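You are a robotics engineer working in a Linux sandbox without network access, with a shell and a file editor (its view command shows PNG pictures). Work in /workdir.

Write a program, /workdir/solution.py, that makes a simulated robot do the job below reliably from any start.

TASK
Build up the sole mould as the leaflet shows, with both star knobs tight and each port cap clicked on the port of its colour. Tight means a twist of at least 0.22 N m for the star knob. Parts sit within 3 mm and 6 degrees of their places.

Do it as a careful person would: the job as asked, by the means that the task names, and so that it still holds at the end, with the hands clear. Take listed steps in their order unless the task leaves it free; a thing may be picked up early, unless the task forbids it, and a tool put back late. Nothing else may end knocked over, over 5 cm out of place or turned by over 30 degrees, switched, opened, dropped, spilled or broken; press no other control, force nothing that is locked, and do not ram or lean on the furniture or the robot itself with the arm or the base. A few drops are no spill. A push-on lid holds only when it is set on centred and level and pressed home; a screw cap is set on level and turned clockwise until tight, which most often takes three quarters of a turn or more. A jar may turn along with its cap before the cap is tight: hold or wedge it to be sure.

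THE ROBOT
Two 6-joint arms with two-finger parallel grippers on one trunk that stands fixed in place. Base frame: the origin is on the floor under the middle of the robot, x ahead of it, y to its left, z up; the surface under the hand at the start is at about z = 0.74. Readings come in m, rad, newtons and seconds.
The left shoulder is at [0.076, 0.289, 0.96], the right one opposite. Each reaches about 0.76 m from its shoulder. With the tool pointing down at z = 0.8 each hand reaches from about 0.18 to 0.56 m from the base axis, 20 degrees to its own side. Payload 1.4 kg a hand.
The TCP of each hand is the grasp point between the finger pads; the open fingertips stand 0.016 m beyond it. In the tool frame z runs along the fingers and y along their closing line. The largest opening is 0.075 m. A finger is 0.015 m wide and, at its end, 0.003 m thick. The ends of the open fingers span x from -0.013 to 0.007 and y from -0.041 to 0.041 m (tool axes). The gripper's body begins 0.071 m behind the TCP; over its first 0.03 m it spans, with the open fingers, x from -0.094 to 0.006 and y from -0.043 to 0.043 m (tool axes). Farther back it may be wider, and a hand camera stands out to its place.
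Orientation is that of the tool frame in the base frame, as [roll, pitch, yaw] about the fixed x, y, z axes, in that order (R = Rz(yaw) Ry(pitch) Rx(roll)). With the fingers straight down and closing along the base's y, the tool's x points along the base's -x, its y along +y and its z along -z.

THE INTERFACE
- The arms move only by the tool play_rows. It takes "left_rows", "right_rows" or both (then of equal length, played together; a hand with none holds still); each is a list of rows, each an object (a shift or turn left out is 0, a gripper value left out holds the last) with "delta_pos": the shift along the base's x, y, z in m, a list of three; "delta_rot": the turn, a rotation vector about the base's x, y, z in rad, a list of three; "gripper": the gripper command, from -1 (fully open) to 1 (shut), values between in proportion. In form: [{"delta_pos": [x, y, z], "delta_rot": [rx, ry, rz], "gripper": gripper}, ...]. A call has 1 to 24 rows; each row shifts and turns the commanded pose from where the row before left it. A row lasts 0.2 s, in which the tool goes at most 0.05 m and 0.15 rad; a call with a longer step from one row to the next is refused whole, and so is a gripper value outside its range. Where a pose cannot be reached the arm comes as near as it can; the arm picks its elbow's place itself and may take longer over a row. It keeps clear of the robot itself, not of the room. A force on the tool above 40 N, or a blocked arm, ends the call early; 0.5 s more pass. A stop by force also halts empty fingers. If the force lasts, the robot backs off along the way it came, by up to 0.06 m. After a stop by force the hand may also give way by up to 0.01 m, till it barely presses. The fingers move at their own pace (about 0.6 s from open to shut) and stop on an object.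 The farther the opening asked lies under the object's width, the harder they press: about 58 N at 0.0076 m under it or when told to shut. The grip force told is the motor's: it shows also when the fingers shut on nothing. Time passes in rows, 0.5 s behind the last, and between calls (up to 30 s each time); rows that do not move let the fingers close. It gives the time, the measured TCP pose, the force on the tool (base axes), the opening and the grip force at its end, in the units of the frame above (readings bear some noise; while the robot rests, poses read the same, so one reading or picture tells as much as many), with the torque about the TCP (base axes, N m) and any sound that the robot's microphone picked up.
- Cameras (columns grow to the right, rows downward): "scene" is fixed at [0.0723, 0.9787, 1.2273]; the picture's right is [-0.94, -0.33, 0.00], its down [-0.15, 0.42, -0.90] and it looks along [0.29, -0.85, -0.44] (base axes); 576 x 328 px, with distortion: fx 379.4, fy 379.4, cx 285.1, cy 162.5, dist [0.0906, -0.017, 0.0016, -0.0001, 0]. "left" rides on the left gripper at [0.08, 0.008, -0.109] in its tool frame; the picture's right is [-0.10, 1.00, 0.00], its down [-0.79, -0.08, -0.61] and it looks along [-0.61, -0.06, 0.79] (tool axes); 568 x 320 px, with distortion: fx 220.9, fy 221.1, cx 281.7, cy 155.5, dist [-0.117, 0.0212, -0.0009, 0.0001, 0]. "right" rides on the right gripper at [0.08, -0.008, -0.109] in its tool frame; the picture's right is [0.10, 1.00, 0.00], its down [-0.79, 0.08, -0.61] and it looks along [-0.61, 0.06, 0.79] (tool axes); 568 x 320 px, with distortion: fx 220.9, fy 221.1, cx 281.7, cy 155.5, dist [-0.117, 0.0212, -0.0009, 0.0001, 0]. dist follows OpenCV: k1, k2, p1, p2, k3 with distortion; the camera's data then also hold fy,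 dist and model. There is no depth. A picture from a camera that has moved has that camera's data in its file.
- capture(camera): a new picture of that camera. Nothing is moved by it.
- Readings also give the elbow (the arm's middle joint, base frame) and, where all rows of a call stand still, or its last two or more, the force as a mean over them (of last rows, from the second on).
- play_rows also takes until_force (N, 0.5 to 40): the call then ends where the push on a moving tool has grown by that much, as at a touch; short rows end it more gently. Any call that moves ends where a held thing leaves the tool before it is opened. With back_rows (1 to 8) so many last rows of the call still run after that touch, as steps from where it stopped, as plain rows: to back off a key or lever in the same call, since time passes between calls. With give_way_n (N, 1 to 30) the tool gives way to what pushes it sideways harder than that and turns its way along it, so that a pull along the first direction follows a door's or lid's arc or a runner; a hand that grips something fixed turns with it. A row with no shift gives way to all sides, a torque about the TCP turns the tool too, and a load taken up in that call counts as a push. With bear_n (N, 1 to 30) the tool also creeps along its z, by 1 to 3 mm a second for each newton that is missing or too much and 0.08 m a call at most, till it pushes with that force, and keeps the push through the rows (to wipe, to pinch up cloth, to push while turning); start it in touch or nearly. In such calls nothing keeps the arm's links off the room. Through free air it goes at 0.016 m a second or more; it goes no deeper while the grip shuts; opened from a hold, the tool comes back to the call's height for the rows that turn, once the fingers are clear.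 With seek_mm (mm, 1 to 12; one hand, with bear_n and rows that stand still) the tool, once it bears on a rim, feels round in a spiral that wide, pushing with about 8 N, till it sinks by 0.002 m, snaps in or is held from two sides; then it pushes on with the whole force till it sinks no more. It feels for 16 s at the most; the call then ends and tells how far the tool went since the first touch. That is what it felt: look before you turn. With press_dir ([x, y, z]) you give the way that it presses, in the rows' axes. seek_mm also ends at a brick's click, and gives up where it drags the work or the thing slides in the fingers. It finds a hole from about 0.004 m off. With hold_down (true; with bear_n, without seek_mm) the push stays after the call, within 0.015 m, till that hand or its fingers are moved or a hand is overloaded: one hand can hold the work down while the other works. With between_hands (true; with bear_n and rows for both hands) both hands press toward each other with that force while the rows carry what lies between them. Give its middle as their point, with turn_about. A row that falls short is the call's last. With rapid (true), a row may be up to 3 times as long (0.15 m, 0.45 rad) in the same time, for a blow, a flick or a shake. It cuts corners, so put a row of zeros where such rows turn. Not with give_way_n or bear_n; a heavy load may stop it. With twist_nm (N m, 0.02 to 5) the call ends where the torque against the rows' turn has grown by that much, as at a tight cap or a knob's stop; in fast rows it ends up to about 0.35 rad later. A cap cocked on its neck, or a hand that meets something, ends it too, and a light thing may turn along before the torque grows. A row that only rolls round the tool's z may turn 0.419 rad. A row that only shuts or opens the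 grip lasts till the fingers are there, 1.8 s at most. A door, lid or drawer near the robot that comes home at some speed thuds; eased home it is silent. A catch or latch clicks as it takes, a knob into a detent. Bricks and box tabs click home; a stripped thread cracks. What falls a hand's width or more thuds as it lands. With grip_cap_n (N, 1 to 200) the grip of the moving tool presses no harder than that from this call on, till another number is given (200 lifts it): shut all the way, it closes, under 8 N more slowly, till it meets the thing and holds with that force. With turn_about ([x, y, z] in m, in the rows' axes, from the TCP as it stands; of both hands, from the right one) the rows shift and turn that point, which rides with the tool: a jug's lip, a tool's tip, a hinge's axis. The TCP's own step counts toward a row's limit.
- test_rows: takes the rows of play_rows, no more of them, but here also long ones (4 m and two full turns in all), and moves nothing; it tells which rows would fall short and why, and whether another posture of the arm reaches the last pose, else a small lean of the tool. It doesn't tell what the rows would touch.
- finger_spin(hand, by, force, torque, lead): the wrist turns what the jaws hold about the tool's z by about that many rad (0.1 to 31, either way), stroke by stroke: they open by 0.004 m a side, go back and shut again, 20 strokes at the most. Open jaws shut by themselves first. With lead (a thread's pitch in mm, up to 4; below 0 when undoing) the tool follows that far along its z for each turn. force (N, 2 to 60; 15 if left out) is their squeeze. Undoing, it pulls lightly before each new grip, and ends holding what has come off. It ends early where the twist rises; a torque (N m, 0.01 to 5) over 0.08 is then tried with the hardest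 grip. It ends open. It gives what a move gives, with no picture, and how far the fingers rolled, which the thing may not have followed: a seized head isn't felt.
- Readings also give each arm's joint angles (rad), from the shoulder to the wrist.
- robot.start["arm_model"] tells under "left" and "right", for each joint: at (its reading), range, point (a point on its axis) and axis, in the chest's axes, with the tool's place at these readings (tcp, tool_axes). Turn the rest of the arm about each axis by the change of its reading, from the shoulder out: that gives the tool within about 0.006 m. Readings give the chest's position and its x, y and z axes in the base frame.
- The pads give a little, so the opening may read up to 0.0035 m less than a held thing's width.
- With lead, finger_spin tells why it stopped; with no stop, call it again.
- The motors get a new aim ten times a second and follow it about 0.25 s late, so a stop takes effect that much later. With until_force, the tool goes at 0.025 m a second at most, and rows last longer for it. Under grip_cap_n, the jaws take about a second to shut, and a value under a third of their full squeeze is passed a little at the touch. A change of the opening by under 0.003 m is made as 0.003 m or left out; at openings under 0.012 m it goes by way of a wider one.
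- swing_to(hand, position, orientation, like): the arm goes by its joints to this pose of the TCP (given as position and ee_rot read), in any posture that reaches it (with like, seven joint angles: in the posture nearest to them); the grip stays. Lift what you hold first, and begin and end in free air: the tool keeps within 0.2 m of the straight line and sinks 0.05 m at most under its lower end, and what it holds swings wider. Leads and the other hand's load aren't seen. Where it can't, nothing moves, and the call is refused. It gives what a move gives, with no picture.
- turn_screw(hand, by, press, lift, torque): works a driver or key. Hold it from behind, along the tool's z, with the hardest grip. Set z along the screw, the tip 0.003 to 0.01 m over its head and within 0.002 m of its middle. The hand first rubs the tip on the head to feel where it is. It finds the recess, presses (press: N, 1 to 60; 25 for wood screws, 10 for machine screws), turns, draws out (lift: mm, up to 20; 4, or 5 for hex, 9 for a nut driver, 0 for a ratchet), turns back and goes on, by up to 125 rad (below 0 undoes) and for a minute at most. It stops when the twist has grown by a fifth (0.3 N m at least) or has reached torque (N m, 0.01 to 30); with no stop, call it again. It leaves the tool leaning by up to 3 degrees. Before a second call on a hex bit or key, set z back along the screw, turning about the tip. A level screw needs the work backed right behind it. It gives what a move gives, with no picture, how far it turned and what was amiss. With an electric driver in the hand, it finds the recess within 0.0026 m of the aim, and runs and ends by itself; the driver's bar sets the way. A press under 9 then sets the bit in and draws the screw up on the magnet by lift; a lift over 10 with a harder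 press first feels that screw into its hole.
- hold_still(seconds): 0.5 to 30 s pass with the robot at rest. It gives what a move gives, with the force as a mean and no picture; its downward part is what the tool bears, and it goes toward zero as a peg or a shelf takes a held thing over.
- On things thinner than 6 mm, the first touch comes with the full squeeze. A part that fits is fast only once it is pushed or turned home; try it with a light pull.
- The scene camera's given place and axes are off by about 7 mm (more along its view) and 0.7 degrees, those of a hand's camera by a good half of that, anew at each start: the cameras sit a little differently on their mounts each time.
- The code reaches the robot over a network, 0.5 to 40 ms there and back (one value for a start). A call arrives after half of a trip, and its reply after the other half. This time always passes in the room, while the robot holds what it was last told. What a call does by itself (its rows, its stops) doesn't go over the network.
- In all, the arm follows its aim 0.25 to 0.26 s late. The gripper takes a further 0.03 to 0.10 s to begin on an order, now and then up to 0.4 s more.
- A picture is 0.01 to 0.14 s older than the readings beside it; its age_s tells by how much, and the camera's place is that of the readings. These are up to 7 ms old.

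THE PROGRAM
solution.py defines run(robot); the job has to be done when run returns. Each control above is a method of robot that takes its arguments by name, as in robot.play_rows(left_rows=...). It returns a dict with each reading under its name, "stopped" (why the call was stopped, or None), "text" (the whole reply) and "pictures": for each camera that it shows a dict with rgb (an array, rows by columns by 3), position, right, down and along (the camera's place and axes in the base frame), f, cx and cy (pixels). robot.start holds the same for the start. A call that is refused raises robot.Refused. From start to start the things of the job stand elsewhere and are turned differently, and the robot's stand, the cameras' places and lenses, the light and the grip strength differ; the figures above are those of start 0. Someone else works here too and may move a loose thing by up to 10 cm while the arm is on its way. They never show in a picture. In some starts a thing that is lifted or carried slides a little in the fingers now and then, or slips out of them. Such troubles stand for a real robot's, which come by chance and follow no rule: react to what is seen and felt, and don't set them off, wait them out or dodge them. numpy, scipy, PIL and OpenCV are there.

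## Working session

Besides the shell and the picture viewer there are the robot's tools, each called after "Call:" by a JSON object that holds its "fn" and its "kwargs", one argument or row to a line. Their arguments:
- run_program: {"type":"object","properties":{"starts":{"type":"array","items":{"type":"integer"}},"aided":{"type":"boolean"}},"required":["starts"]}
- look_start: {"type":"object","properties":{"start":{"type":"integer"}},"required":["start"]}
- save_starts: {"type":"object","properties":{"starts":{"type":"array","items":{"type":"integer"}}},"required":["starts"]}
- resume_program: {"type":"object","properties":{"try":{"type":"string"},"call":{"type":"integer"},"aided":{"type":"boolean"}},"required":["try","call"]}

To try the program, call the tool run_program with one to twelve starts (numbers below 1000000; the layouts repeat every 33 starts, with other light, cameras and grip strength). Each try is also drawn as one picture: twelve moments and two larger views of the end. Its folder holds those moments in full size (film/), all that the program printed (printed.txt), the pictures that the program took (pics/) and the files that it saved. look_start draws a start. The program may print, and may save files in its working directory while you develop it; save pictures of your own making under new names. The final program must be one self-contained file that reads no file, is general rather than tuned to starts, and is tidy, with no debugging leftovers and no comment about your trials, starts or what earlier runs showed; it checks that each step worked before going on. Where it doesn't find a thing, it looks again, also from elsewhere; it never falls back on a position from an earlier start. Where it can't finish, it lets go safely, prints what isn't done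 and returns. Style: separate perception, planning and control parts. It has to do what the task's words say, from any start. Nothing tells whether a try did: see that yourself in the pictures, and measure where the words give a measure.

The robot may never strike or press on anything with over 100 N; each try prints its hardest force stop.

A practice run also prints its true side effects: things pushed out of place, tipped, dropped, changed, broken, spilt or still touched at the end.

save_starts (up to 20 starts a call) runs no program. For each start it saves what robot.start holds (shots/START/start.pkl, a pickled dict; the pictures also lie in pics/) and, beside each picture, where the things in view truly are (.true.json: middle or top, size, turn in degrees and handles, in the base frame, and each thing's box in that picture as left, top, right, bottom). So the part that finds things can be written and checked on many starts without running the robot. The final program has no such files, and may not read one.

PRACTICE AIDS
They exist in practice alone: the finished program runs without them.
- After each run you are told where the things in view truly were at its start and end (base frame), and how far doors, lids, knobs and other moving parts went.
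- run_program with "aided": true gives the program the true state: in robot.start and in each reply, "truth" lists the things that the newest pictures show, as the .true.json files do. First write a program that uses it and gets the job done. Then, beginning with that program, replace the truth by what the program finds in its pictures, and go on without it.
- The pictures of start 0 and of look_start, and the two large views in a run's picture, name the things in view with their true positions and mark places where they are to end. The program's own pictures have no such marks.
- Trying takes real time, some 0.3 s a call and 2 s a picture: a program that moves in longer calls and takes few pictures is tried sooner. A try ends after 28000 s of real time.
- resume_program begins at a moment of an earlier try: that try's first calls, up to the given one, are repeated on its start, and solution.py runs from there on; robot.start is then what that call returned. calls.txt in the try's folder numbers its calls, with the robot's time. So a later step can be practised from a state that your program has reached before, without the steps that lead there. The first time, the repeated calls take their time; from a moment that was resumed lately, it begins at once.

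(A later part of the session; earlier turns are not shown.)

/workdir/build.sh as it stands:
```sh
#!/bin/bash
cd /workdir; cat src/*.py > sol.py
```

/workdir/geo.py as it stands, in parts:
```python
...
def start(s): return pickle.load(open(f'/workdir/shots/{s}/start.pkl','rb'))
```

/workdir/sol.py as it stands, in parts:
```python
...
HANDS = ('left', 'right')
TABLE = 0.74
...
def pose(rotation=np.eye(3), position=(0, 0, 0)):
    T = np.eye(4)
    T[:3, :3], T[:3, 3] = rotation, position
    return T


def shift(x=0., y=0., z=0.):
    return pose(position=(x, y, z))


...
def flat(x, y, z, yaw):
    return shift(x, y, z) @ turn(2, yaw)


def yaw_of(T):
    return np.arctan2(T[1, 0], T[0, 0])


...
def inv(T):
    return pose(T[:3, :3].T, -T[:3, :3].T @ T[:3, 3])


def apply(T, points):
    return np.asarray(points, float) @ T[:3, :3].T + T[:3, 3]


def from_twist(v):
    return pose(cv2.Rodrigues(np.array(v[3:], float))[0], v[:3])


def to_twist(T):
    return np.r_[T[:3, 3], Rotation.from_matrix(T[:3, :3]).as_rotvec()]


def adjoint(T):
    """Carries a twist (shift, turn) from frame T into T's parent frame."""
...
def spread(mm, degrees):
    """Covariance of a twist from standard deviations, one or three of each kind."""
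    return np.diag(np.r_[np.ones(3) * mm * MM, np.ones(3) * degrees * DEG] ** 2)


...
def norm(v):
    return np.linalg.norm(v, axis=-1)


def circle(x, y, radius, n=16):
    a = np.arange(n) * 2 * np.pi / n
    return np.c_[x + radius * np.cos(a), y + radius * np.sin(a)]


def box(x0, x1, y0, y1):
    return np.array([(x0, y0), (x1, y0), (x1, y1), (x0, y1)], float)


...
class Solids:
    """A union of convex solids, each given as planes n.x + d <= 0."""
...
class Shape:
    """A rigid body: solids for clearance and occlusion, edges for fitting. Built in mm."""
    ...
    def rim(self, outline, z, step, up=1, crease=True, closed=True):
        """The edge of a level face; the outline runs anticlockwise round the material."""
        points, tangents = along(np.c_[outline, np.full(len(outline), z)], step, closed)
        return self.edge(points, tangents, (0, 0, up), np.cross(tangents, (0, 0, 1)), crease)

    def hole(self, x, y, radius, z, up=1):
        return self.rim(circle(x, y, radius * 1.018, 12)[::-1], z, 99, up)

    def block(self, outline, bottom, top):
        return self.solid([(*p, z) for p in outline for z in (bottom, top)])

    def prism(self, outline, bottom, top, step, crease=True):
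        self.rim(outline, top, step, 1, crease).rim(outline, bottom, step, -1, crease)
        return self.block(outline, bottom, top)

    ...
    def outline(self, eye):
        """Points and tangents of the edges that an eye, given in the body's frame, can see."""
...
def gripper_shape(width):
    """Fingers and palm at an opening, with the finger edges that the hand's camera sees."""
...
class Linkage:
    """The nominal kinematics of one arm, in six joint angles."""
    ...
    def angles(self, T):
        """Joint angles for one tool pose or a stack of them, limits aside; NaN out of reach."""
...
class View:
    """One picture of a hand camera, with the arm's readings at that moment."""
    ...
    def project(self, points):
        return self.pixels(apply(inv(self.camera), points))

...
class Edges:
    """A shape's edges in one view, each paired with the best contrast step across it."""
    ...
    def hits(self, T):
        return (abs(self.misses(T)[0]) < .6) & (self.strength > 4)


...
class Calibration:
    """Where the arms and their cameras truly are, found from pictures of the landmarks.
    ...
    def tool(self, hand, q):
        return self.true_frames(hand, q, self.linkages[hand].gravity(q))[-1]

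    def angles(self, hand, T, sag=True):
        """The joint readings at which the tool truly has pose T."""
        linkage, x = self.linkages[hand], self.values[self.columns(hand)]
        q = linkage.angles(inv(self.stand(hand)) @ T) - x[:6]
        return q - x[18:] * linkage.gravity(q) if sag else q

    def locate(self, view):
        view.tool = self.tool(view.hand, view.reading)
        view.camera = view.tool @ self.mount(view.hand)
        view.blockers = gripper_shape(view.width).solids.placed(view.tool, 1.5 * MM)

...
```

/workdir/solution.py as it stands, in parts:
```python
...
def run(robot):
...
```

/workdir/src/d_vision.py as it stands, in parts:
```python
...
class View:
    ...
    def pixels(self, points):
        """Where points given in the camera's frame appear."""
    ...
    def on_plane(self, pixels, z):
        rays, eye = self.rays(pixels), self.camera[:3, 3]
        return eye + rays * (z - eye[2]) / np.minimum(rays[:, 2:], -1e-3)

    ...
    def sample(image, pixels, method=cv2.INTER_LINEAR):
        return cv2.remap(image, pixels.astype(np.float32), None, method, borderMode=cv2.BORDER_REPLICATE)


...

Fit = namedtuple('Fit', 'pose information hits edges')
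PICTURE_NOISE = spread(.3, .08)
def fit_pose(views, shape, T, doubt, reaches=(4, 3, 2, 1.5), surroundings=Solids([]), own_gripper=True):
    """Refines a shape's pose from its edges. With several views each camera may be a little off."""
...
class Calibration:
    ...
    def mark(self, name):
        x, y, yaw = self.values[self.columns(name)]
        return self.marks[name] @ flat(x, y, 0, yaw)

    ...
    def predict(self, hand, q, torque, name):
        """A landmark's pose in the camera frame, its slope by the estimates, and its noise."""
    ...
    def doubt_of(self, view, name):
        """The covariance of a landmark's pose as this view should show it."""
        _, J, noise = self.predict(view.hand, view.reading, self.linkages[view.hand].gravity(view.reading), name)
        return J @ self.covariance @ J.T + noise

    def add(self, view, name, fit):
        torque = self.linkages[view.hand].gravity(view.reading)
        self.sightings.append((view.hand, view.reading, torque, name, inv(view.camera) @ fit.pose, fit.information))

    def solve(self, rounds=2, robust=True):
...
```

Call:
{"fn": "run_program", "kwargs": {
  "starts": [2,6,17,23,26,29,31,32]
}}

```text
start 2: the program ran to its end; ended at 45 s after 54 calls; force stops 0; side effects: none; picture: runs/012_start2/film.png
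truly, at the start (base frame, m): mould base middle [0.373, 0.157, 0.775], turned -28.0 degrees; outer side ring middle [0.284, 0.444, 0.76], turned -80.0 degrees; inner side ring middle [0.366, 0.458, 0.76], turned -80.0 degrees; core plate middle [0.471, 0.476, 0.774], turned -80.0 degrees; heel insert middle [0.241, -0.047, 0.752], turned -32.0 degrees; waist insert middle [0.312, -0.15, 0.754], turned -90.0 degrees; toe insert middle [0.274, -0.252, 0.754], turned 85.0 degrees; vent plug middle [0.385, -0.045, 0.755], turned -90.0 degrees; guide pin middle [0.515, -0.05, 0.777], turned -90.0 degrees; guide pin middle [0.515, -0.092, 0.777], turned -90.0 degrees; guide pin middle [0.515, -0.134, 0.777], turned -90.0 degrees; guide pin middle [0.515, -0.176, 0.777], turned -90.0 degrees; sprue bush middle [0.569, -0.191, 0.751], turned -50.0 degrees; clamp collar middle [0.368, -0.09, 0.752], turned 11.0 degrees; clamp collar middle [0.349, -0.212, 0.752], turned -27.0 degrees; star knob middle [0.428, -0.047, 0.76], turned -67.0 degrees
truly, at the end (base frame, m): mould base middle [0.373, 0.157, 0.775], turned -28.0 degrees; outer side ring middle [0.284, 0.444, 0.76], turned -80.0 degrees; inner side ring middle [0.366, 0.458, 0.76], turned -80.0 degrees; core plate middle [0.471, 0.476, 0.774], turned -80.0 degrees; heel insert middle [0.241, -0.047, 0.752], turned -32.0 degrees; waist insert middle [0.312, -0.15, 0.754], turned -90.0 degrees; toe insert middle [0.274, -0.252, 0.754], turned 85.0 degrees; vent plug middle [0.385, -0.045, 0.755], turned -90.0 degrees; guide pin middle [0.515, -0.05, 0.777], turned -90.0 degrees; guide pin middle [0.515, -0.092, 0.777], turned -90.0 degrees; guide pin middle [0.515, -0.134, 0.777], turned -90.0 degrees; guide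 pin middle [0.515, -0.176, 0.777], turned -90.0 degrees; sprue bush middle [0.569, -0.191, 0.751], turned -50.0 degrees; clamp collar middle [0.368, -0.09, 0.752], turned 11.0 degrees; clamp collar middle [0.349, -0.212, 0.752], turned -27.0 degrees; star knob middle [0.428, -0.047, 0.76], turned -67.0 degrees

start 6: the program ran to its end; ended at 46 s after 54 calls; force stops 0; side effects: none; picture: runs/012_start6/film.png
truly, at the start (base frame, m): mould base middle [0.521, 0.215, 0.775], turned -152.0 degrees; outer side ring middle [0.387, 0.482, 0.76], turned -74.0 degrees; inner side ring middle [0.481, 0.507, 0.76], turned -87.0 degrees; core plate middle [0.588, 0.513, 0.774], turned -87.0 degrees; heel insert middle [0.352, 0.009, 0.754], turned 67.0 degrees; waist insert middle [0.382, -0.11, 0.754], turned -125.0 degrees; toe insert middle [0.373, -0.2, 0.754], turned 166.0 degrees; vent plug middle [0.471, 0.038, 0.747], turned -40.0 degrees; guide pin middle [0.615, 0.0, 0.777], turned -90.0 degrees; guide pin middle [0.615, -0.042, 0.777], turned -90.0 degrees; guide pin middle [0.615, -0.084, 0.777], turned -90.0 degrees; guide pin middle [0.615, -0.126, 0.777], turned -90.0 degrees; sprue bush middle [0.574, -0.193, 0.76], turned 91.0 degrees; clamp collar middle [0.485, -0.048, 0.752], turned -90.0 degrees; clamp collar middle [0.466, -0.171, 0.752], turned -87.0 degrees; star knob middle [0.528, 0.003, 0.76], turned -125.0 degrees
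truly, at the end (base frame, m): mould base middle [0.521, 0.215, 0.775], turned -152.0 degrees; outer side ring middle [0.387, 0.482, 0.76], turned -74.0 degrees; inner side ring middle [0.481, 0.507, 0.76], turned -87.0 degrees; core plate middle [0.588, 0.513, 0.774], turned -87.0 degrees; heel insert middle [0.352, 0.009, 0.754], turned 67.0 degrees; waist insert middle [0.382, -0.11, 0.754], turned -125.0 degrees; toe insert middle [0.373, -0.2, 0.754], turned 166.0 degrees; vent plug middle [0.471, 0.038, 0.747], turned -40.0 degrees; guide pin middle [0.615, 0.0, 0.777], turned -90.0 degrees; guide pin middle [0.615, -0.042, 0.777], turned -90.0 degrees; guide pin middle [0.615, -0.084, 0.777], turned -90.0 degrees; guide pin middle [0.615, -0.126, 0.777], turned -90.0 degrees; sprue bush middle [0.574, -0.193, 0.76], turned 91.0 degrees; clamp collar middle [0.485, -0.048, 0.752], turned -90.0 degrees; clamp collar middle [0.466, -0.171, 0.752], turned -87.0 degrees; star knob middle [0.528, 0.003, 0.76], turned -125.0 degrees

start 17: the program ran to its end; ended at 44 s after 54 calls; force stops 0; side effects: none; picture: runs/012_start17/film.png
truly, at the start (base frame, m): mould base middle [0.535, 0.15, 0.775], turned -90.0 degrees; outer side ring middle [0.4, 0.474, 0.76], turned -92.0 degrees; inner side ring middle [0.479, 0.425, 0.76], turned 83.0 degrees; core plate middle [0.589, 0.467, 0.774], turned -92.0 degrees; heel insert middle [0.412, -0.067, 0.754], turned -90.0 degrees; waist insert middle [0.412, -0.15, 0.754], turned -90.0 degrees; toe insert middle [0.39, -0.221, 0.754], turned 1.0 degrees; vent plug middle [0.435, 0.0, 0.747], turned -159.0 degrees; guide pin middle [0.615, -0.05, 0.777], turned -90.0 degrees; guide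 pin middle [0.615, -0.092, 0.777], turned -90.0 degrees; guide pin middle [0.615, -0.134, 0.777], turned -90.0 degrees; guide pin middle [0.615, -0.176, 0.777], turned -90.0 degrees; sprue bush middle [0.673, -0.241, 0.752], turned 89.0 degrees; clamp collar middle [0.496, -0.079, 0.752], turned 166.0 degrees; clamp collar middle [0.522, -0.254, 0.752], turned -114.0 degrees; star knob middle [0.553, 0.001, 0.756], turned 180.0 degrees
truly, at the end (base frame, m): mould base middle [0.535, 0.15, 0.775], turned -90.0 degrees; outer side ring middle [0.4, 0.474, 0.76], turned -92.0 degrees; inner side ring middle [0.479, 0.425, 0.76], turned 83.0 degrees; core plate middle [0.589, 0.467, 0.774], turned -92.0 degrees; heel insert middle [0.412, -0.067, 0.754], turned -90.0 degrees; waist insert middle [0.412, -0.15, 0.754], turned -90.0 degrees; toe insert middle [0.39, -0.221, 0.754], turned 1.0 degrees; vent plug middle [0.435, 0.0, 0.747], turned -159.0 degrees; guide pin middle [0.615, -0.05, 0.777], turned -90.0 degrees; guide pin middle [0.615, -0.092, 0.777], turned -90.0 degrees; guide pin middle [0.615, -0.134, 0.777], turned -90.0 degrees; guide pin middle [0.615, -0.176, 0.777], turned -90.0 degrees; sprue bush middle [0.673, -0.241, 0.752], turned 89.0 degrees; clamp collar middle [0.496, -0.079, 0.752], turned 166.0 degrees; clamp collar middle [0.522, -0.254, 0.752], turned -114.0 degrees; star knob middle [0.553, 0.001, 0.756], turned 180.0 degrees

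start 23: the program ran to its end; ended at 45 s after 54 calls; force stops 0; side effects: none; picture: runs/012_start23/film.png
truly, at the start (base frame, m): mould base middle [0.427, 0.12, 0.775], turned 2.0 degrees; outer side ring middle [0.284, 0.453, 0.76], turned -96.0 degrees; inner side ring middle [0.367, 0.445, 0.76], turned -96.0 degrees; core plate middle [0.473, 0.435, 0.774], turned -96.0 degrees; heel insert middle [0.24, -0.097, 0.752], turned -12.0 degrees; waist insert middle [0.272, -0.237, 0.754], turned 73.0 degrees; toe insert middle [0.361, -0.278, 0.754], turned -16.0 degrees; vent plug middle [0.371, -0.04, 0.747], turned 12.0 degrees; guide pin middle [0.515, -0.1, 0.777], turned -90.0 degrees; guide pin middle [0.515, -0.142, 0.777], turned -90.0 degrees; guide pin middle [0.515, -0.184, 0.777], turned -90.0 degrees; guide pin middle [0.515, -0.226, 0.777], turned -90.0 degrees; sprue bush middle [0.515, -0.285, 0.765], turned -90.0 degrees; clamp collar middle [0.426, -0.047, 0.744], turned -85.0 degrees; clamp collar middle [0.385, -0.204, 0.752], turned -90.0 degrees; star knob middle [0.386, -0.141, 0.76], turned 120.0 degrees
truly, at the end (base frame, m): mould base middle [0.427, 0.12, 0.775], turned 2.0 degrees; outer side ring middle [0.284, 0.453, 0.76], turned -96.0 degrees; inner side ring middle [0.367, 0.445, 0.76], turned -96.0 degrees; core plate middle [0.473, 0.435, 0.774], turned -96.0 degrees; heel insert middle [0.24, -0.097, 0.752], turned -12.0 degrees; waist insert middle [0.272, -0.237, 0.754], turned 73.0 degrees; toe insert middle [0.361, -0.278, 0.754], turned -16.0 degrees; vent plug middle [0.371, -0.04, 0.747], turned 12.0 degrees; guide pin middle [0.515, -0.1, 0.777], turned -90.0 degrees; guide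 pin middle [0.515, -0.142, 0.777], turned -90.0 degrees; guide pin middle [0.515, -0.184, 0.777], turned -90.0 degrees; guide pin middle [0.515, -0.226, 0.777], turned -90.0 degrees; sprue bush middle [0.515, -0.285, 0.765], turned -90.0 degrees; clamp collar middle [0.426, -0.047, 0.744], turned -85.0 degrees; clamp collar middle [0.385, -0.204, 0.752], turned -90.0 degrees; star knob middle [0.386, -0.141, 0.76], turned 120.0 degrees

start 26: the program ran to its end; ended at 44 s after 54 calls; force stops 0; side effects: none; picture: runs/012_start26/film.png
truly, at the start (base frame, m): mould base middle [0.437, 0.218, 0.775], turned -165.0 degrees; outer side ring middle [0.305, 0.534, 0.76], turned 86.0 degrees; inner side ring middle [0.432, 0.521, 0.76], turned -91.0 degrees; core plate middle [0.539, 0.518, 0.774], turned -91.0 degrees; heel insert middle [0.358, -0.029, 0.754], turned -28.0 degrees; waist insert middle [0.362, -0.1, 0.754], turned -90.0 degrees; toe insert middle [0.362, -0.183, 0.754], turned -90.0 degrees; vent plug middle [0.415, 0.01, 0.755], turned -158.0 degrees; guide pin middle [0.565, 0.0, 0.777], turned -90.0 degrees; guide pin middle [0.565, -0.042, 0.777], turned -90.0 degrees; guide pin middle [0.565, -0.084, 0.777], turned -90.0 degrees; guide pin middle [0.565, -0.126, 0.777], turned -90.0 degrees; sprue bush middle [0.649, -0.135, 0.751], turned 16.0 degrees; clamp collar middle [0.447, -0.082, 0.752], turned 124.0 degrees; clamp collar middle [0.43, -0.183, 0.752], turned 94.0 degrees; star knob middle [0.486, 0.053, 0.757], turned -3.0 degrees
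truly, at the end (base frame, m): mould base middle [0.437, 0.218, 0.775], turned -165.0 degrees; outer side ring middle [0.305, 0.534, 0.76], turned 86.0 degrees; inner side ring middle [0.432, 0.521, 0.76], turned -91.0 degrees; core plate middle [0.539, 0.518, 0.774], turned -91.0 degrees; heel insert middle [0.358, -0.029, 0.754], turned -28.0 degrees; waist insert middle [0.362, -0.1, 0.754], turned -90.0 degrees; toe insert middle [0.362, -0.183, 0.754], turned -90.0 degrees; vent plug middle [0.415, 0.01, 0.755], turned -158.0 degrees; guide pin middle [0.565, 0.0, 0.777], turned -90.0 degrees; guide pin middle [0.565, -0.042, 0.777], turned -90.0 degrees; guide pin middle [0.565, -0.084, 0.777], turned -90.0 degrees; guide pin middle [0.565, -0.126, 0.777], turned -90.0 degrees; sprue bush middle [0.649, -0.135, 0.751], turned 16.0 degrees; clamp collar middle [0.447, -0.082, 0.752], turned 124.0 degrees; clamp collar middle [0.43, -0.183, 0.752], turned 94.0 degrees; star knob middle [0.486, 0.053, 0.757], turned -3.0 degrees

start 29: the program ran to its end; ended at 44 s after 54 calls; force stops 0; side effects: none; picture: runs/012_start29/film.png
truly, at the start (base frame, m): mould base middle [0.331, 0.153, 0.775], turned 38.0 degrees; outer side ring middle [0.235, 0.465, 0.76], turned -89.0 degrees; inner side ring middle [0.318, 0.467, 0.76], turned -89.0 degrees; core plate middle [0.424, 0.469, 0.774], turned -89.0 degrees; heel insert middle [0.27, -0.038, 0.754], turned 145.0 degrees; waist insert middle [0.237, -0.143, 0.754], turned -36.0 degrees; toe insert middle [0.262, -0.233, 0.754], turned -90.0 degrees; vent plug middle [0.344, -0.141, 0.755], turned 31.0 degrees; guide pin middle [0.465, -0.05, 0.777], turned -90.0 degrees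; guide pin middle [0.465, -0.092, 0.777], turned -90.0 degrees; guide pin middle [0.465, -0.134, 0.777], turned -90.0 degrees; guide pin middle [0.465, -0.176, 0.777], turned -90.0 degrees; sprue bush middle [0.339, -0.196, 0.759], turned 109.0 degrees; clamp collar middle [0.35, -0.016, 0.75], turned 64.0 degrees; clamp collar middle [0.421, -0.237, 0.752], turned -111.0 degrees; star knob middle [0.398, -0.06, 0.76], turned -90.0 degrees
truly, at the end (base frame, m): mould base middle [0.331, 0.153, 0.775], turned 38.0 degrees; outer side ring middle [0.235, 0.465, 0.76], turned -89.0 degrees; inner side ring middle [0.318, 0.467, 0.76], turned -89.0 degrees; core plate middle [0.424, 0.469, 0.774], turned -89.0 degrees; heel insert middle [0.27, -0.038, 0.754], turned 145.0 degrees; waist insert middle [0.237, -0.143, 0.754], turned -36.0 degrees; toe insert middle [0.262, -0.233, 0.754], turned -90.0 degrees; vent plug middle [0.344, -0.141, 0.755], turned 31.0 degrees; guide pin middle [0.465, -0.05, 0.777], turned -90.0 degrees; guide pin middle [0.465, -0.092, 0.777], turned -90.0 degrees; guide pin middle [0.465, -0.134, 0.777], turned -90.0 degrees; guide pin middle [0.465, -0.176, 0.777], turned -90.0 degrees; sprue bush middle [0.339, -0.196, 0.759], turned 109.0 degrees; clamp collar middle [0.35, -0.016, 0.75], turned 64.0 degrees; clamp collar middle [0.421, -0.237, 0.752], turned -111.0 degrees; star knob middle [0.398, -0.06, 0.76], turned -90.0 degrees

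start 31: the program ran to its end; ended at 45 s after 54 calls; force stops 0; side effects: none; picture: runs/012_start31/film.png
truly, at the start (base frame, m): mould base middle [0.51, 0.329, 0.775], turned 170.0 degrees; outer side ring middle [0.368, 0.662, 0.76], turned -101.0 degrees; inner side ring middle [0.477, 0.601, 0.76], turned -93.0 degrees; core plate middle [0.584, 0.594, 0.774], turned -93.0 degrees; heel insert middle [0.34, 0.092, 0.752], turned 9.0 degrees; waist insert middle [0.412, 0.0, 0.754], turned -90.0 degrees; toe insert middle [0.387, -0.082, 0.754], turned -120.0 degrees; vent plug middle [0.463, 0.022, 0.755], turned 76.0 degrees; guide pin middle [0.615, 0.1, 0.777], turned -90.0 degrees; guide pin middle [0.615, 0.058, 0.777], turned -90.0 degrees; guide pin middle [0.615, 0.016, 0.777], turned -90.0 degrees; guide pin middle [0.615, -0.026, 0.777], turned -90.0 degrees; sprue bush middle [0.562, 0.01, 0.759], turned 156.0 degrees; clamp collar middle [0.468, 0.066, 0.752], turned -144.0 degrees; clamp collar middle [0.665, -0.025, 0.744], turned -98.0 degrees; star knob middle [0.538, 0.084, 0.76], turned 168.0 degrees
truly, at the end (base frame, m): mould base middle [0.51, 0.329, 0.775], turned 170.0 degrees; outer side ring middle [0.368, 0.662, 0.76], turned -101.0 degrees; inner side ring middle [0.477, 0.601, 0.76], turned -93.0 degrees; core plate middle [0.584, 0.594, 0.774], turned -93.0 degrees; heel insert middle [0.34, 0.092, 0.752], turned 9.0 degrees; waist insert middle [0.412, 0.0, 0.754], turned -90.0 degrees; toe insert middle [0.387, -0.082, 0.754], turned -120.0 degrees; vent plug middle [0.463, 0.022, 0.755], turned 76.0 degrees; guide pin middle [0.615, 0.1, 0.777], turned -90.0 degrees; guide pin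 middle [0.615, 0.058, 0.777], turned -90.0 degrees; guide pin middle [0.615, 0.016, 0.777], turned -90.0 degrees; guide pin middle [0.615, -0.026, 0.777], turned -90.0 degrees; sprue bush middle [0.562, 0.01, 0.759], turned 156.0 degrees; clamp collar middle [0.468, 0.066, 0.752], turned -144.0 degrees; clamp collar middle [0.665, -0.025, 0.744], turned -98.0 degrees; star knob middle [0.538, 0.084, 0.76], turned 168.0 degrees

start 32: the program ran to its end; ended at 45 s after 54 calls; force stops 0; side effects: none; picture: runs/012_start32/film.png
truly, at the start (base frame, m): mould base middle [0.424, 0.156, 0.775], turned -95.0 degrees; outer side ring middle [0.251, 0.289, 0.758], turned 76.0 degrees; inner side ring middle [0.293, 0.5, 0.76], turned -42.0 degrees; core plate middle [0.48, 0.455, 0.774], turned -90.0 degrees; heel insert middle [0.312, -0.067, 0.754], turned -90.0 degrees; waist insert middle [0.304, -0.25, 0.754], turned 8.0 degrees; toe insert middle [0.384, -0.248, 0.754], turned 5.0 degrees; vent plug middle [0.395, -0.009, 0.747], turned -15.0 degrees; guide pin middle [0.515, -0.05, 0.777], turned -90.0 degrees; guide pin middle [0.515, -0.092, 0.777], turned -90.0 degrees; guide pin middle [0.515, -0.134, 0.777], turned -90.0 degrees; guide pin middle [0.515, -0.176, 0.777], turned -90.0 degrees; sprue bush middle [0.448, -0.181, 0.759], turned 105.0 degrees; clamp collar middle [0.394, -0.055, 0.752], turned 96.0 degrees; clamp collar middle [0.406, -0.179, 0.752], turned 89.0 degrees; star knob middle [0.448, -0.06, 0.76], turned -90.0 degrees
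truly, at the end (base frame, m): mould base middle [0.424, 0.156, 0.775], turned -95.0 degrees; outer side ring middle [0.251, 0.289, 0.758], turned 76.0 degrees; inner side ring middle [0.293, 0.5, 0.76], turned -42.0 degrees; core plate middle [0.48, 0.455, 0.774], turned -90.0 degrees; heel insert middle [0.312, -0.067, 0.754], turned -90.0 degrees; waist insert middle [0.304, -0.25, 0.754], turned 8.0 degrees; toe insert middle [0.384, -0.248, 0.754], turned 5.0 degrees; vent plug middle [0.395, -0.009, 0.747], turned -15.0 degrees; guide pin middle [0.515, -0.05, 0.777], turned -90.0 degrees; guide pin middle [0.515, -0.092, 0.777], turned -90.0 degrees; guide pin middle [0.515, -0.134, 0.777], turned -90.0 degrees; guide pin middle [0.515, -0.176, 0.777], turned -90.0 degrees; sprue bush middle [0.448, -0.181, 0.759], turned 105.0 degrees; clamp collar middle [0.394, -0.055, 0.752], turned 96.0 degrees; clamp collar middle [0.406, -0.179, 0.752], turned 89.0 degrees; star knob middle [0.448, -0.06, 0.76], turned -90.0 degrees
```

```bash
cd /workdir; cat > src/c_mould.py <<'E'


BASE_HEIGHT, BOARD_HEIGHT = 20, 8
SOLE = np.array([(26.9, 28.8), (15.2, 27.4), (3.5, 25.7), (-8.2, 23.9), (-20, 22.9), (-31.8, 22.7), (-43.6, 22.3),
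                 (-55.4, 21.1), (-66.3, 16.8), (-73.6, 7.8), (-74.8, -3.9), (-69.5, -14.2), (-59.4, -20.2),
                 (-47.8, -22.2), (-36, -22.9), (-24.2, -23.7), (-12.4, -24.7), (-.7, -26), (11.1, -27.6),
                 (22.8, -28.6), (34.6, -28.2), (46.3, -26.1), (57.3, -21.8), (66.7, -14.8), (73.3, -5),
                 (75.5, 6.5), (71.3, 17.3), (61.8, 24.1), (50.5, 27.4), (38.7, 28.8)])
PIN_HOLES = [(x, y) for x in (-80, 80) for y in (-42, 42)]
STUDS = [(-113, 0), (113, 0)]
PORTS = {'red': (-118, -56), 'blue': (118, -56)}


def smooth(outline, n):
    spline = CubicSpline(np.arange(len(outline) + 1), np.vstack([outline, outline[:1]]), bc_type='periodic')
    return spline(np.arange(n) * len(outline) / n)


def base_shape():
    """The mould base; its origin is the middle of its top, x runs from heel to toe."""
    shape = Shape().prism(box(-135, 135, -75, 75), -BASE_HEIGHT, 0, 6, crease=False).rim(smooth(SOLE, 90), 0, 99)
    for x, y in PIN_HOLES:
        shape.hole(x, y, 5.35, 0)
    for x, y in PORTS.values():
        shape.rim(circle(x, y, 13.7), 0, 99).block(circle(x, y, 6, 8), 0, 18)
    for x, y in STUDS:
        shape.block(circle(x, y, 4.3, 8), 0, 50)
    return shape


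def board_shape(depth, width):
    return Shape().prism(box(-depth / 2, depth / 2, -width / 2, width / 2), -BOARD_HEIGHT, 0, 8, crease=False)


LANDMARKS = {'base': base_shape(), 'parts board': board_shape(300, 260), 'plates board': board_shape(310, 270)}
E
cat > dev.py <<'E'
import pickle, json, time, glob
from sol import *
np.set_printoptions(precision=1,suppress=True,linewidth=200)
def rdpose(r,h): return pose(Rotation.from_euler('xyz',r[h+'_ee_rot']).as_matrix(),r[h+'_position'])
def campose(p):
    U,_,V=np.linalg.svd(np.array([p['right'],p['down'],p['along']],float).T); return pose(U@V,p['position'])
def load(run):
    D=pickle.load(open(f'/workdir/runs/{run}/log.pkl','rb')); s=int(run.split('start')[1])
    S=pickle.load(open(f'/workdir/shots/{s}/start.pkl','rb')); K={h:Linkage(h,S['chest position']) for h in HANDS}
    cal=Calibration(K,{h:inv(rdpose(S,h))@campose(S['pictures'][h]) for h in HANDS})
    V=[View(l['pic'],l['hand'],K[l['hand']].angles(rdpose(l['r'],l['hand'])),l['r'][l['hand']+'_grip_width']) for l in D['log']]
    for v in V: cal.locate(v)
    return cal,V
def truth(s):
    out={}
    for f in glob.glob(f'/workdir/shots/{s%33}/pics/*.true.json'):
        for t in json.load(open(f))['things']: out[(t['name'],tuple(t['centre']))]=t
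    return list(out.values())
def grid(ims,cols):
    h=max(i.shape[0] for i in ims); w=max(i.shape[1] for i in ims); M=np.zeros((-(-len(ims)//cols)*h,cols*w,3),np.uint8)
    for k,i in enumerate(ims): M[k//cols*h:k//cols*h+i.shape[0],k%cols*w:k%cols*w+i.shape[1]]=np.clip(i,0,255)
    return M
def save(im,name='a'): cv2.imwrite(f'/workdir/v/{name}.png',np.ascontiguousarray(im[:,:,::-1]))
def overlay(v,items,s=2,crop=None,block=True):
    im=cv2.resize(v.rgb,None,fx=s,fy=s,interpolation=cv2.INTER_CUBIC)
    for shape,T in items:
        e=Edges(v,shape,T,1.5,v.blockers if block else Solids([])); hit=e.hits(T)
        for u,k in zip(e.pixels,hit): cv2.circle(im,(int(((u[0]+.5)*s-.5)*16),int(((u[1]+.5)*s-.5)*16)),14,(0,255,0) if k else (255,0,255),-1,cv2.LINE_AA,4)
    if crop is not None:
        x0,y0,x1,y1=[max(0,int(c*s)) for c in crop]; im=im[y0:y1,x0:x1]
    return im
def around(v,T,shape,m=12):
    u=v.project(apply(T,np.vstack(shape.corners))); return (*(u.min(0)-m),*(u.max(0)+m))
E
./build.sh; python - <<'E'
from dev import *
cal,V=load('012_start31')
save(grid([cv2.resize(v.rgb,None,fx=.6,fy=.6,interpolation=cv2.INTER_AREA) for v in V],5))
E
```

```text
(no output)
```

View /workdir/v/a.png

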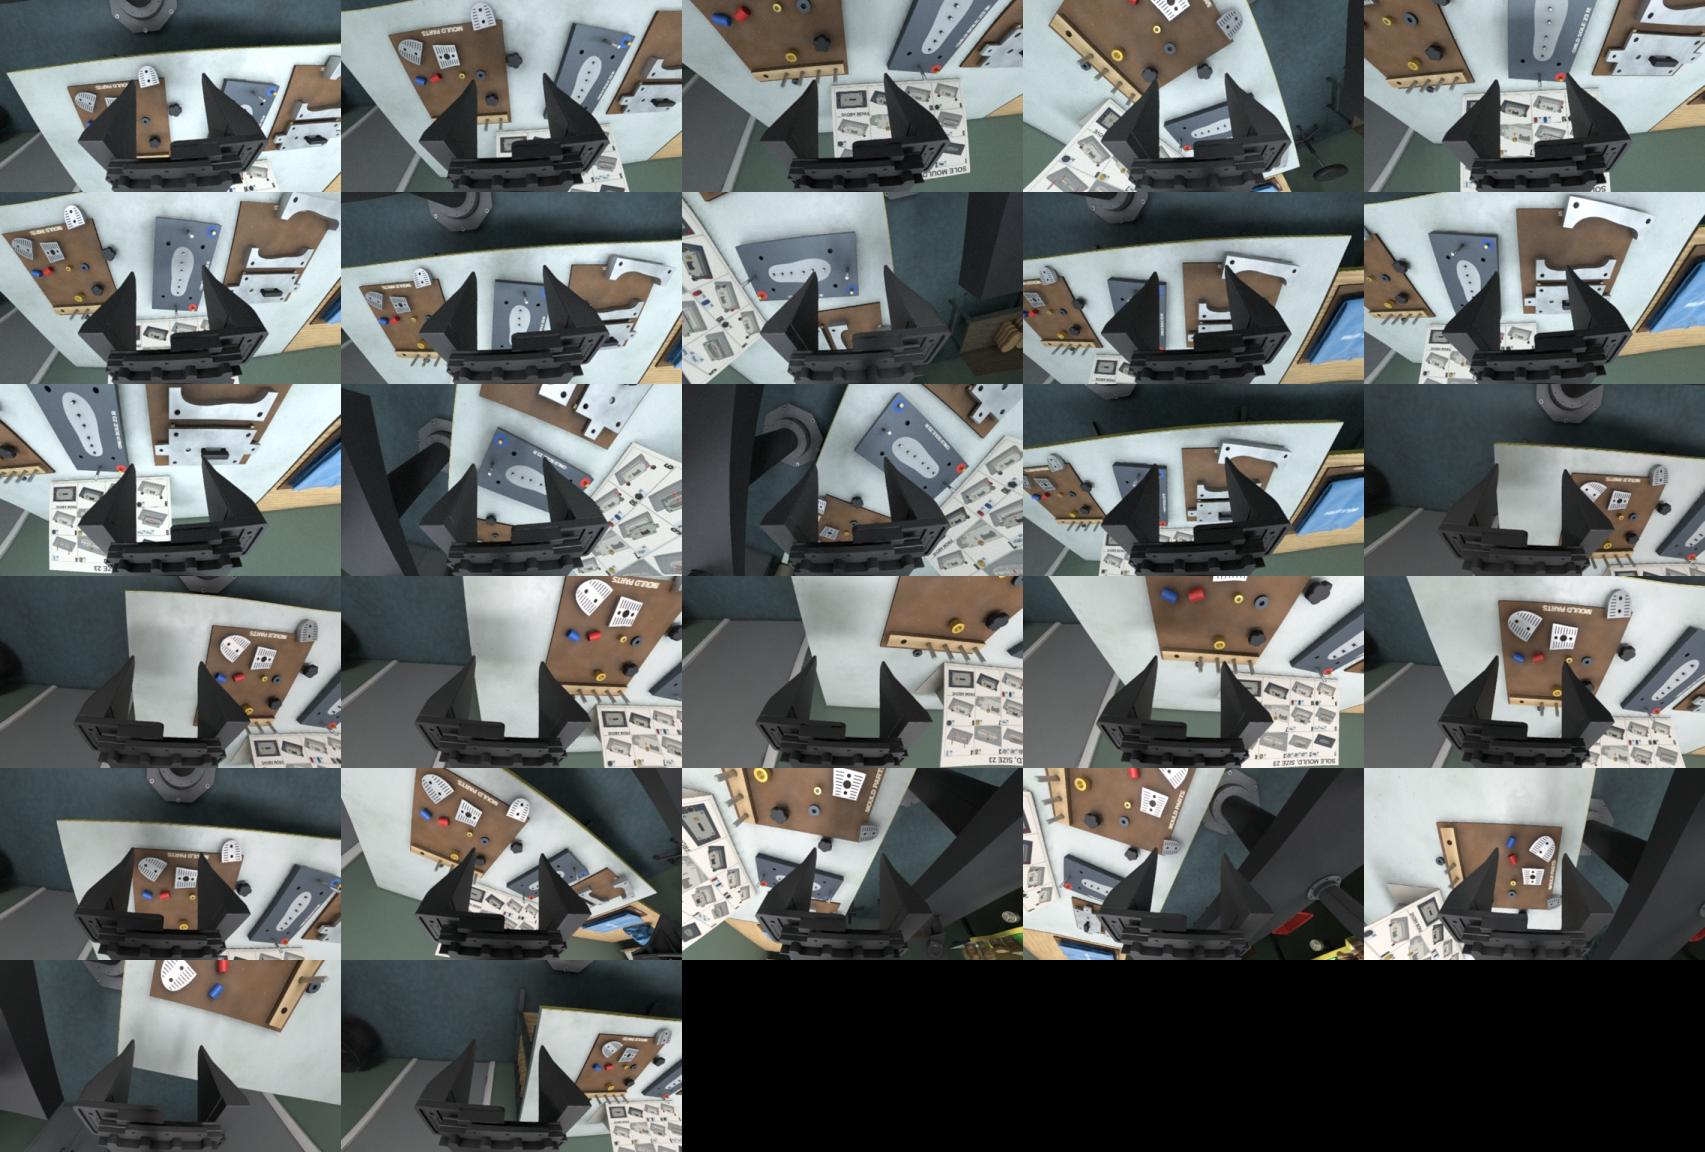

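```bash
cd /workdir; python - <<'E'
s=open('src/d_vision.py').read()
s=s.replace('''Fit = namedtuple(''','''def edge_field(image, blur):
    """Edge directions as doubled angles, of length near 1 wherever there is clear contrast."""
    image = cv2.GaussianBlur(image.astype(np.float32), (0, 0), .7)
    gx, gy = (cv2.Sobel(image, cv2.CV_32F, *order) / 8 for order in ((1, 0), (0, 1)))
    xx, yy, xy = (gx * gx).mean(2), (gy * gy).mean(2), (gx * gy).mean(2)
    field = np.dstack([xx - yy, 2 * xy]) / (xx + yy + 30)[..., None]
    return cv2.GaussianBlur(field, (0, 0), blur)


def doubled(normals):
    x, y = normals.T
    return np.c_[x * x - y * y, 2 * x * y]


def search_pose(view, shape, T, doubt, blockers):
    """Narrows a widely uncertain pose down by scoring random poses against the picture's edges."""
    random = np.random.default_rng(0)
    for blur in (4, 3, 2, 1.5, 1):
        edges = Edges(view, shape, T, 1, blockers)
        if len(edges.points) < 8:
            break
        thin, body = slice(None, None, 1 + len(edges.points) // 200), inv(view.camera) @ T
        slopes = np.stack([view.pixels(apply(body @ from_twist(e), edges.points[thin])) - edges.pixels[thin]
                           for e in np.eye(6) * 1e-5]) / 1e-5
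        twists = random.multivariate_normal(np.zeros(6), doubt, 3000 if blur == 4 else 1000)
        twists[0] = 0
        field = view.sample(edge_field(view.rgb, blur), edges.pixels[thin] + np.tensordot(twists, slopes, 1))
        best = twists[np.argsort(-np.tensordot(field, doubled(edges.normals[thin]), 2))[:12]]
        T, doubt = T @ from_twist(best[0]), (best - best[0]).T @ (best - best[0]) / 12 + doubt / 25
    return T


Fit = namedtuple(''')
open('src/d_vision.py','w').write(s)
E
./build.sh; cat > t1.py <<'E'
from dev import *
import sys
def blobs(mask,lo,hi):
    n,lab,st,c=cv2.connectedComponentsWithStats(mask.astype(np.uint8)); return [c[k] for k in range(1,n) if lo<=st[k,4]<=hi]
def find_base(V):
    best=[]; shape=LANDMARKS['base']; top=TABLE+.02
    for v in V:
        r,g,b=np.moveaxis(v.rgb.astype(float),2,0)
        R=blobs((r>1.9*g)&(r>1.6*b)&(r>60),15,1500); B=blobs((b>2*r)&(b>1.4*g)&(b>60),15,1500)
        for p in R:
            for q in B:
                P,Q=v.on_plane([p,q],top)
                if abs(norm(Q-P)/.236-1)<.15:
                    T=flat(*(P+Q)/2,np.arctan2(*(Q-P)[1::-1]))@shift(0,.056)
                    T=search_pose(v,shape,T,spread(np.array([4,4,12]),np.array([3,3,1.5])),v.blockers)
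                    f=fit_pose([v],shape,T,spread(20,5),(6,4,3,2,1.5))
                    best.append((f.hits,f.edges,v,f))
    best.sort(key=lambda b:-b[0]); return best
def sight(cal,v,name):
    shape=LANDMARKS[name]; T=cal.mark(name); D=cal.doubt_of(v,name)
    if len(Edges(v,shape,T,1,v.blockers).points)<40: return
    A=adjoint(inv(v.camera)@T); 
    if np.sqrt(np.trace(D[:3,:3]))>.002: T=search_pose(v,shape,T,D,v.blockers)
    f=fit_pose([v],shape,T,4*D+spread(1,.3),(5,3,2,1.5))
    if f.hits>max(30,.45*f.edges): cal.add(v,name,f)
    return f
def boot(run,verbose=False):
    cal,V=load(run); B=find_base(V); h,e,v,f=B[0]
    cal.marks['base']=flat(*f.pose[:2,3],TABLE+.02,yaw_of(f.pose))
    for h,e,v,f in B:
        if h>.6*e and h>80: cal.add(v,'base',f)
    used=[b[2] for b in B if b[0]>.6*b[1] and b[0]>80]
    for v in V[::3]:
        f=fit_pose([v],gripper_shape(v.width),v.tool,spread(5,.6),(7,5,3,2,1.5),own_gripper=False)
        if f.hits>.4*f.edges: cal.add(v,'fingers',f)
    cal.solve(3,False); cal.solve(2)
    rest=[v for v in V if v not in used]; rest.sort(key=lambda v:-len(Edges(v,LANDMARKS['base'],cal.mark('base'),1,v.blockers).points))
    log=[]
    for v in rest:
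        cal.locate(v); f=sight(cal,v,'base'); cal.solve(1); log.append((v.hand[0],f and (int(f.hits),f.edges)))
    cal.solve(3)
    for v in V: cal.locate(v)
    if verbose: print(run,[(int(b[0]),b[1]) for b in B],[l for l in log if l[1]])
    return cal,V
def chi(cal):
    out=[]
    for hand,q,torque,name,seen,I in cal.sightings:
        E,J,N=cal.predict(hand,q,torque,name); m=to_twist(inv(seen)@E); W=np.linalg.solve(np.eye(6)+I@N,I); out.append(f'{hand[0]}{name[:2]}{m@W@m:.0f}')
    return ' '.join(out)
if __name__=='__main__':
  for s in sys.argv[1:]:
    t=time.time(); cal,V=boot(f'012_start{s}',True); print(chi(cal),round(time.time()-t))
    pickle.dump(cal,open(f'v/cal_{s}.pkl','wb'))
E
python t1.py 31 2 17
```

```text
012_start31 [(288, 291), (270, 270), (267, 274), (233, 257), (217, 218), (98, 110), (97, 275), (79, 84), (76, 279), (62, 241), (54, 232)] [('r', (231, 235)), ('l', (233, 233)), ('r', (141, 148)), ('l', (203, 215)), ('r', (166, 174)), ('r', (155, 162)), ('l', (187, 197)), ('r', (148, 149)), ('l', (179, 179)), ('l', (175, 175)), ('r', (125, 135)), ('r', (147, 149)), ('r', (100, 109)), ('l', (135, 135)), ('l', (127, 127)), ('l', (87, 98)), ('r', (49, 52)), ('l', (82, 87))]
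lba2 lba2 lba11 rba6 lba7 lba3 lfi0 lfi0 lfi0 lfi0 lfi0 rba18 lba18 rba4 lba3 rba5 rba2 lba5 rba3 lba12 lba1 rba4 rba5 rba12 lba7 lba26 lba7 rba6 lba9 2
012_start2 [(300, 300), (289, 294), (287, 292), (285, 286), (283, 283), (257, 260), (257, 258), (254, 255), (232, 232), (225, 226), (108, 112), (59, 273), (48, 248), (43, 269), (37, 182), (36, 183), (36, 303), (32, 251), (31, 274), (29, 135), (21, 243)] [('r', (226, 226)), ('l', (199, 202)), ('l', (208, 209)), ('l', (199, 199)), ('r', (201, 204)), ('r', (167, 167)), ('r', (148, 149)), ('r', (99, 100)), ('r', (89, 89)), ('r', (81, 81)), ('l', (62, 62)), ('l', (70, 71))]
rba22 lba3 lba7 lba58 lba7 lba2 rba5 rba2 rba10 lba3 lba14 lfi0 lfi1 lfi1 lfi1 lfi1 rfi1 rfi1 rfi1 rfi1 rba22 lba5 lba7 lba6 rba24 rba5 rba4 rba2 rba4 rba11 lba2 lba23 3
012_start17 [(283, 285), (282, 294), (275, 302), (272, 277), (272, 287), (257, 276), (246, 246), (243, 250), (243, 264), (242, 244), (228, 229), (210, 215), (199, 203), (197, 209), (117, 303), (112, 112), (101, 281), (85, 264), (82, 276), (79, 79), (69, 227), (68, 170), (66, 294), (59, 243), (24, 122)] [('r', (227, 244)), ('r', (244, 245)), ('l', (210, 218)), ('r', (235, 241)), ('l', (144, 144)), ('r', (103, 108)), ('l', (120, 122)), ('l', (82, 87)), ('l', (83, 83)), ('r', (87, 99)), ('r', (54, 55))]
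lba6 lba2 rba1 lba45 rba2028 rba17 lba12 rba3 rba5 lba7 lba2 lba7 lba17 rba62 lba4 lfi5 lfi4 lfi28 lfi161 lfi115 rfi1 rfi0 rfi0 rfi0 rba2 rba4 lba8 rba11 lba8 rba30 lba2 lba6 lba3 rba17 rba1 3
```

```bash
cd /workdir; python - <<'E'
from t1 import *
ims=[]
for s in (31,17,2,6):
    cal,V=load(f'012_start{s}')
    for h in HANDS:
        W=[v for v in V if v.hand==h]; out=[]
        v=W[0]; import copy; m=copy.copy(v); m.rgb=np.percentile([w.rgb for w in W],80,axis=0).astype(np.uint8); m.light=(m.rgb.astype(np.float32)/255)**2.2
        sh=gripper_shape(v.width)
        T=search_pose(m,sh,m.tool,cal.doubt_of(m,'fingers'),Solids([])); f=fit_pose([m],sh,T,cal.doubt_of(m,'fingers'),(4,3,2,1.5),own_gripper=False)
        print(s,h,f.hits,f.edges,to_twist(inv(m.tool)@f.pose)*1e3,np.sqrt(np.diag(np.linalg.inv(f.information)))*1e3)
        for w in W[1:8:3]:
            g=fit_pose([w],sh,w.tool@inv(m.tool)@f.pose,cal.doubt_of(m,'fingers'),(2,1.5),own_gripper=False); print('    ',g.hits,to_twist(inv(w.tool)@g.pose)*1e3)
        ims.append(overlay(m,[(sh,f.pose)],2,(130,105,440,250),False))
save(grid(ims[:4],2))
E
```

```text
31 left 71 72 [-0.2 -1.6 -0.3  5.6  3.3 -1.4] [0.1 0.2 0.3 5.5 3.3 9. ]
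     70 [-0.1 -1.7 -0.4  4.7  3.4 -3.4]
     70 [-0.2 -1.6 -0.3  4.9  3.4 -3.2]
     71 [-0.2 -1.6 -0.3  4.9  2.5 -3.6]
31 right 72 72 [-7.8 -1.   0.8  6.6  2.4  7.2] [0.1 0.2 0.3 4.4 3.5 8.1]
     69 [-7.9 -1.   0.9  6.8  1.9  7.4]
     69 [-7.8 -1.   0.8  6.8  2.8  7.3]
     67 [-7.8 -1.   0.7  7.5  2.   8.1]
17 left 71 72 [-0.2  4.  -2.7  2.4 11.1 -7.7] [0.1 0.2 0.3 4.8 3.2 8.2]
     70 [-0.2  4.1 -2.8  3.4 10.4 -6.3]
     71 [-0.2  4.1 -2.8  4.2 12.  -5.8]
     66 [-0.3  4.  -2.7  3.9  9.7 -6.5]
17 right 72 72 [-0.4  1.7 -3.6  2.3  4.3 -5.2] [0.1 0.2 0.3 5.1 3.4 9. ]
     72 [-0.4  1.8 -3.7  4.3  2.6 -1.3]
     72 [-0.4  1.7 -3.7  3.8  3.5 -3.5]
     68 [-0.4  1.7 -3.7  4.1  3.6 -2.8]
2 left 71 72 [-2.4 -1.9 -1.6 -4.3  0.3  0.6] [0.1 0.2 0.3 4.8 3.3 8.4]
     71 [-2.4 -1.8 -1.5 -3.4 -0.1  1.8]
     71 [-2.4 -1.8 -1.6 -3.8  0.3  1.4]
     57 [-2.4 -1.8 -1.7 -3.6 -0.6  2. ]
2 right 72 72 [ 0.6 -1.5  1.   0.7  6.6  2.6] [0.1 0.2 0.3 4.9 3.2 8. ]
     66 [ 0.6 -1.5  1.1  0.6  6.9  3.1]
     70 [ 0.6 -1.5  1.   0.9  5.7  3.6]
     70 [ 0.6 -1.5  1.   0.3  6.8  2.7]
6 left 72 72 [ 0.5 -1.4 -2.7  2.7  2.2  1.7] [0.1 0.2 0.3 4.7 3.2 7.9]
     67 [ 0.4 -1.4 -2.6  2.7  1.8  1.9]
     70 [ 0.5 -1.4 -2.8  2.7  1.5  1.8]
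     70 [ 0.4 -1.4 -2.7  2.5  1.7  1.4]
6 right 72 72 [-1.9 -0.2 -2.5  1.4  5.6  3.2] [0.1 0.2 0.3 4.6 3.3 8. ]
     71 [-1.9 -0.2 -2.5  1.8  4.7  3.9]
     70 [-1.9 -0.1 -2.4  2.   5.7  4.5]
     72 [-1.9 -0.2 -2.5  1.7  4.9  3.4]
```

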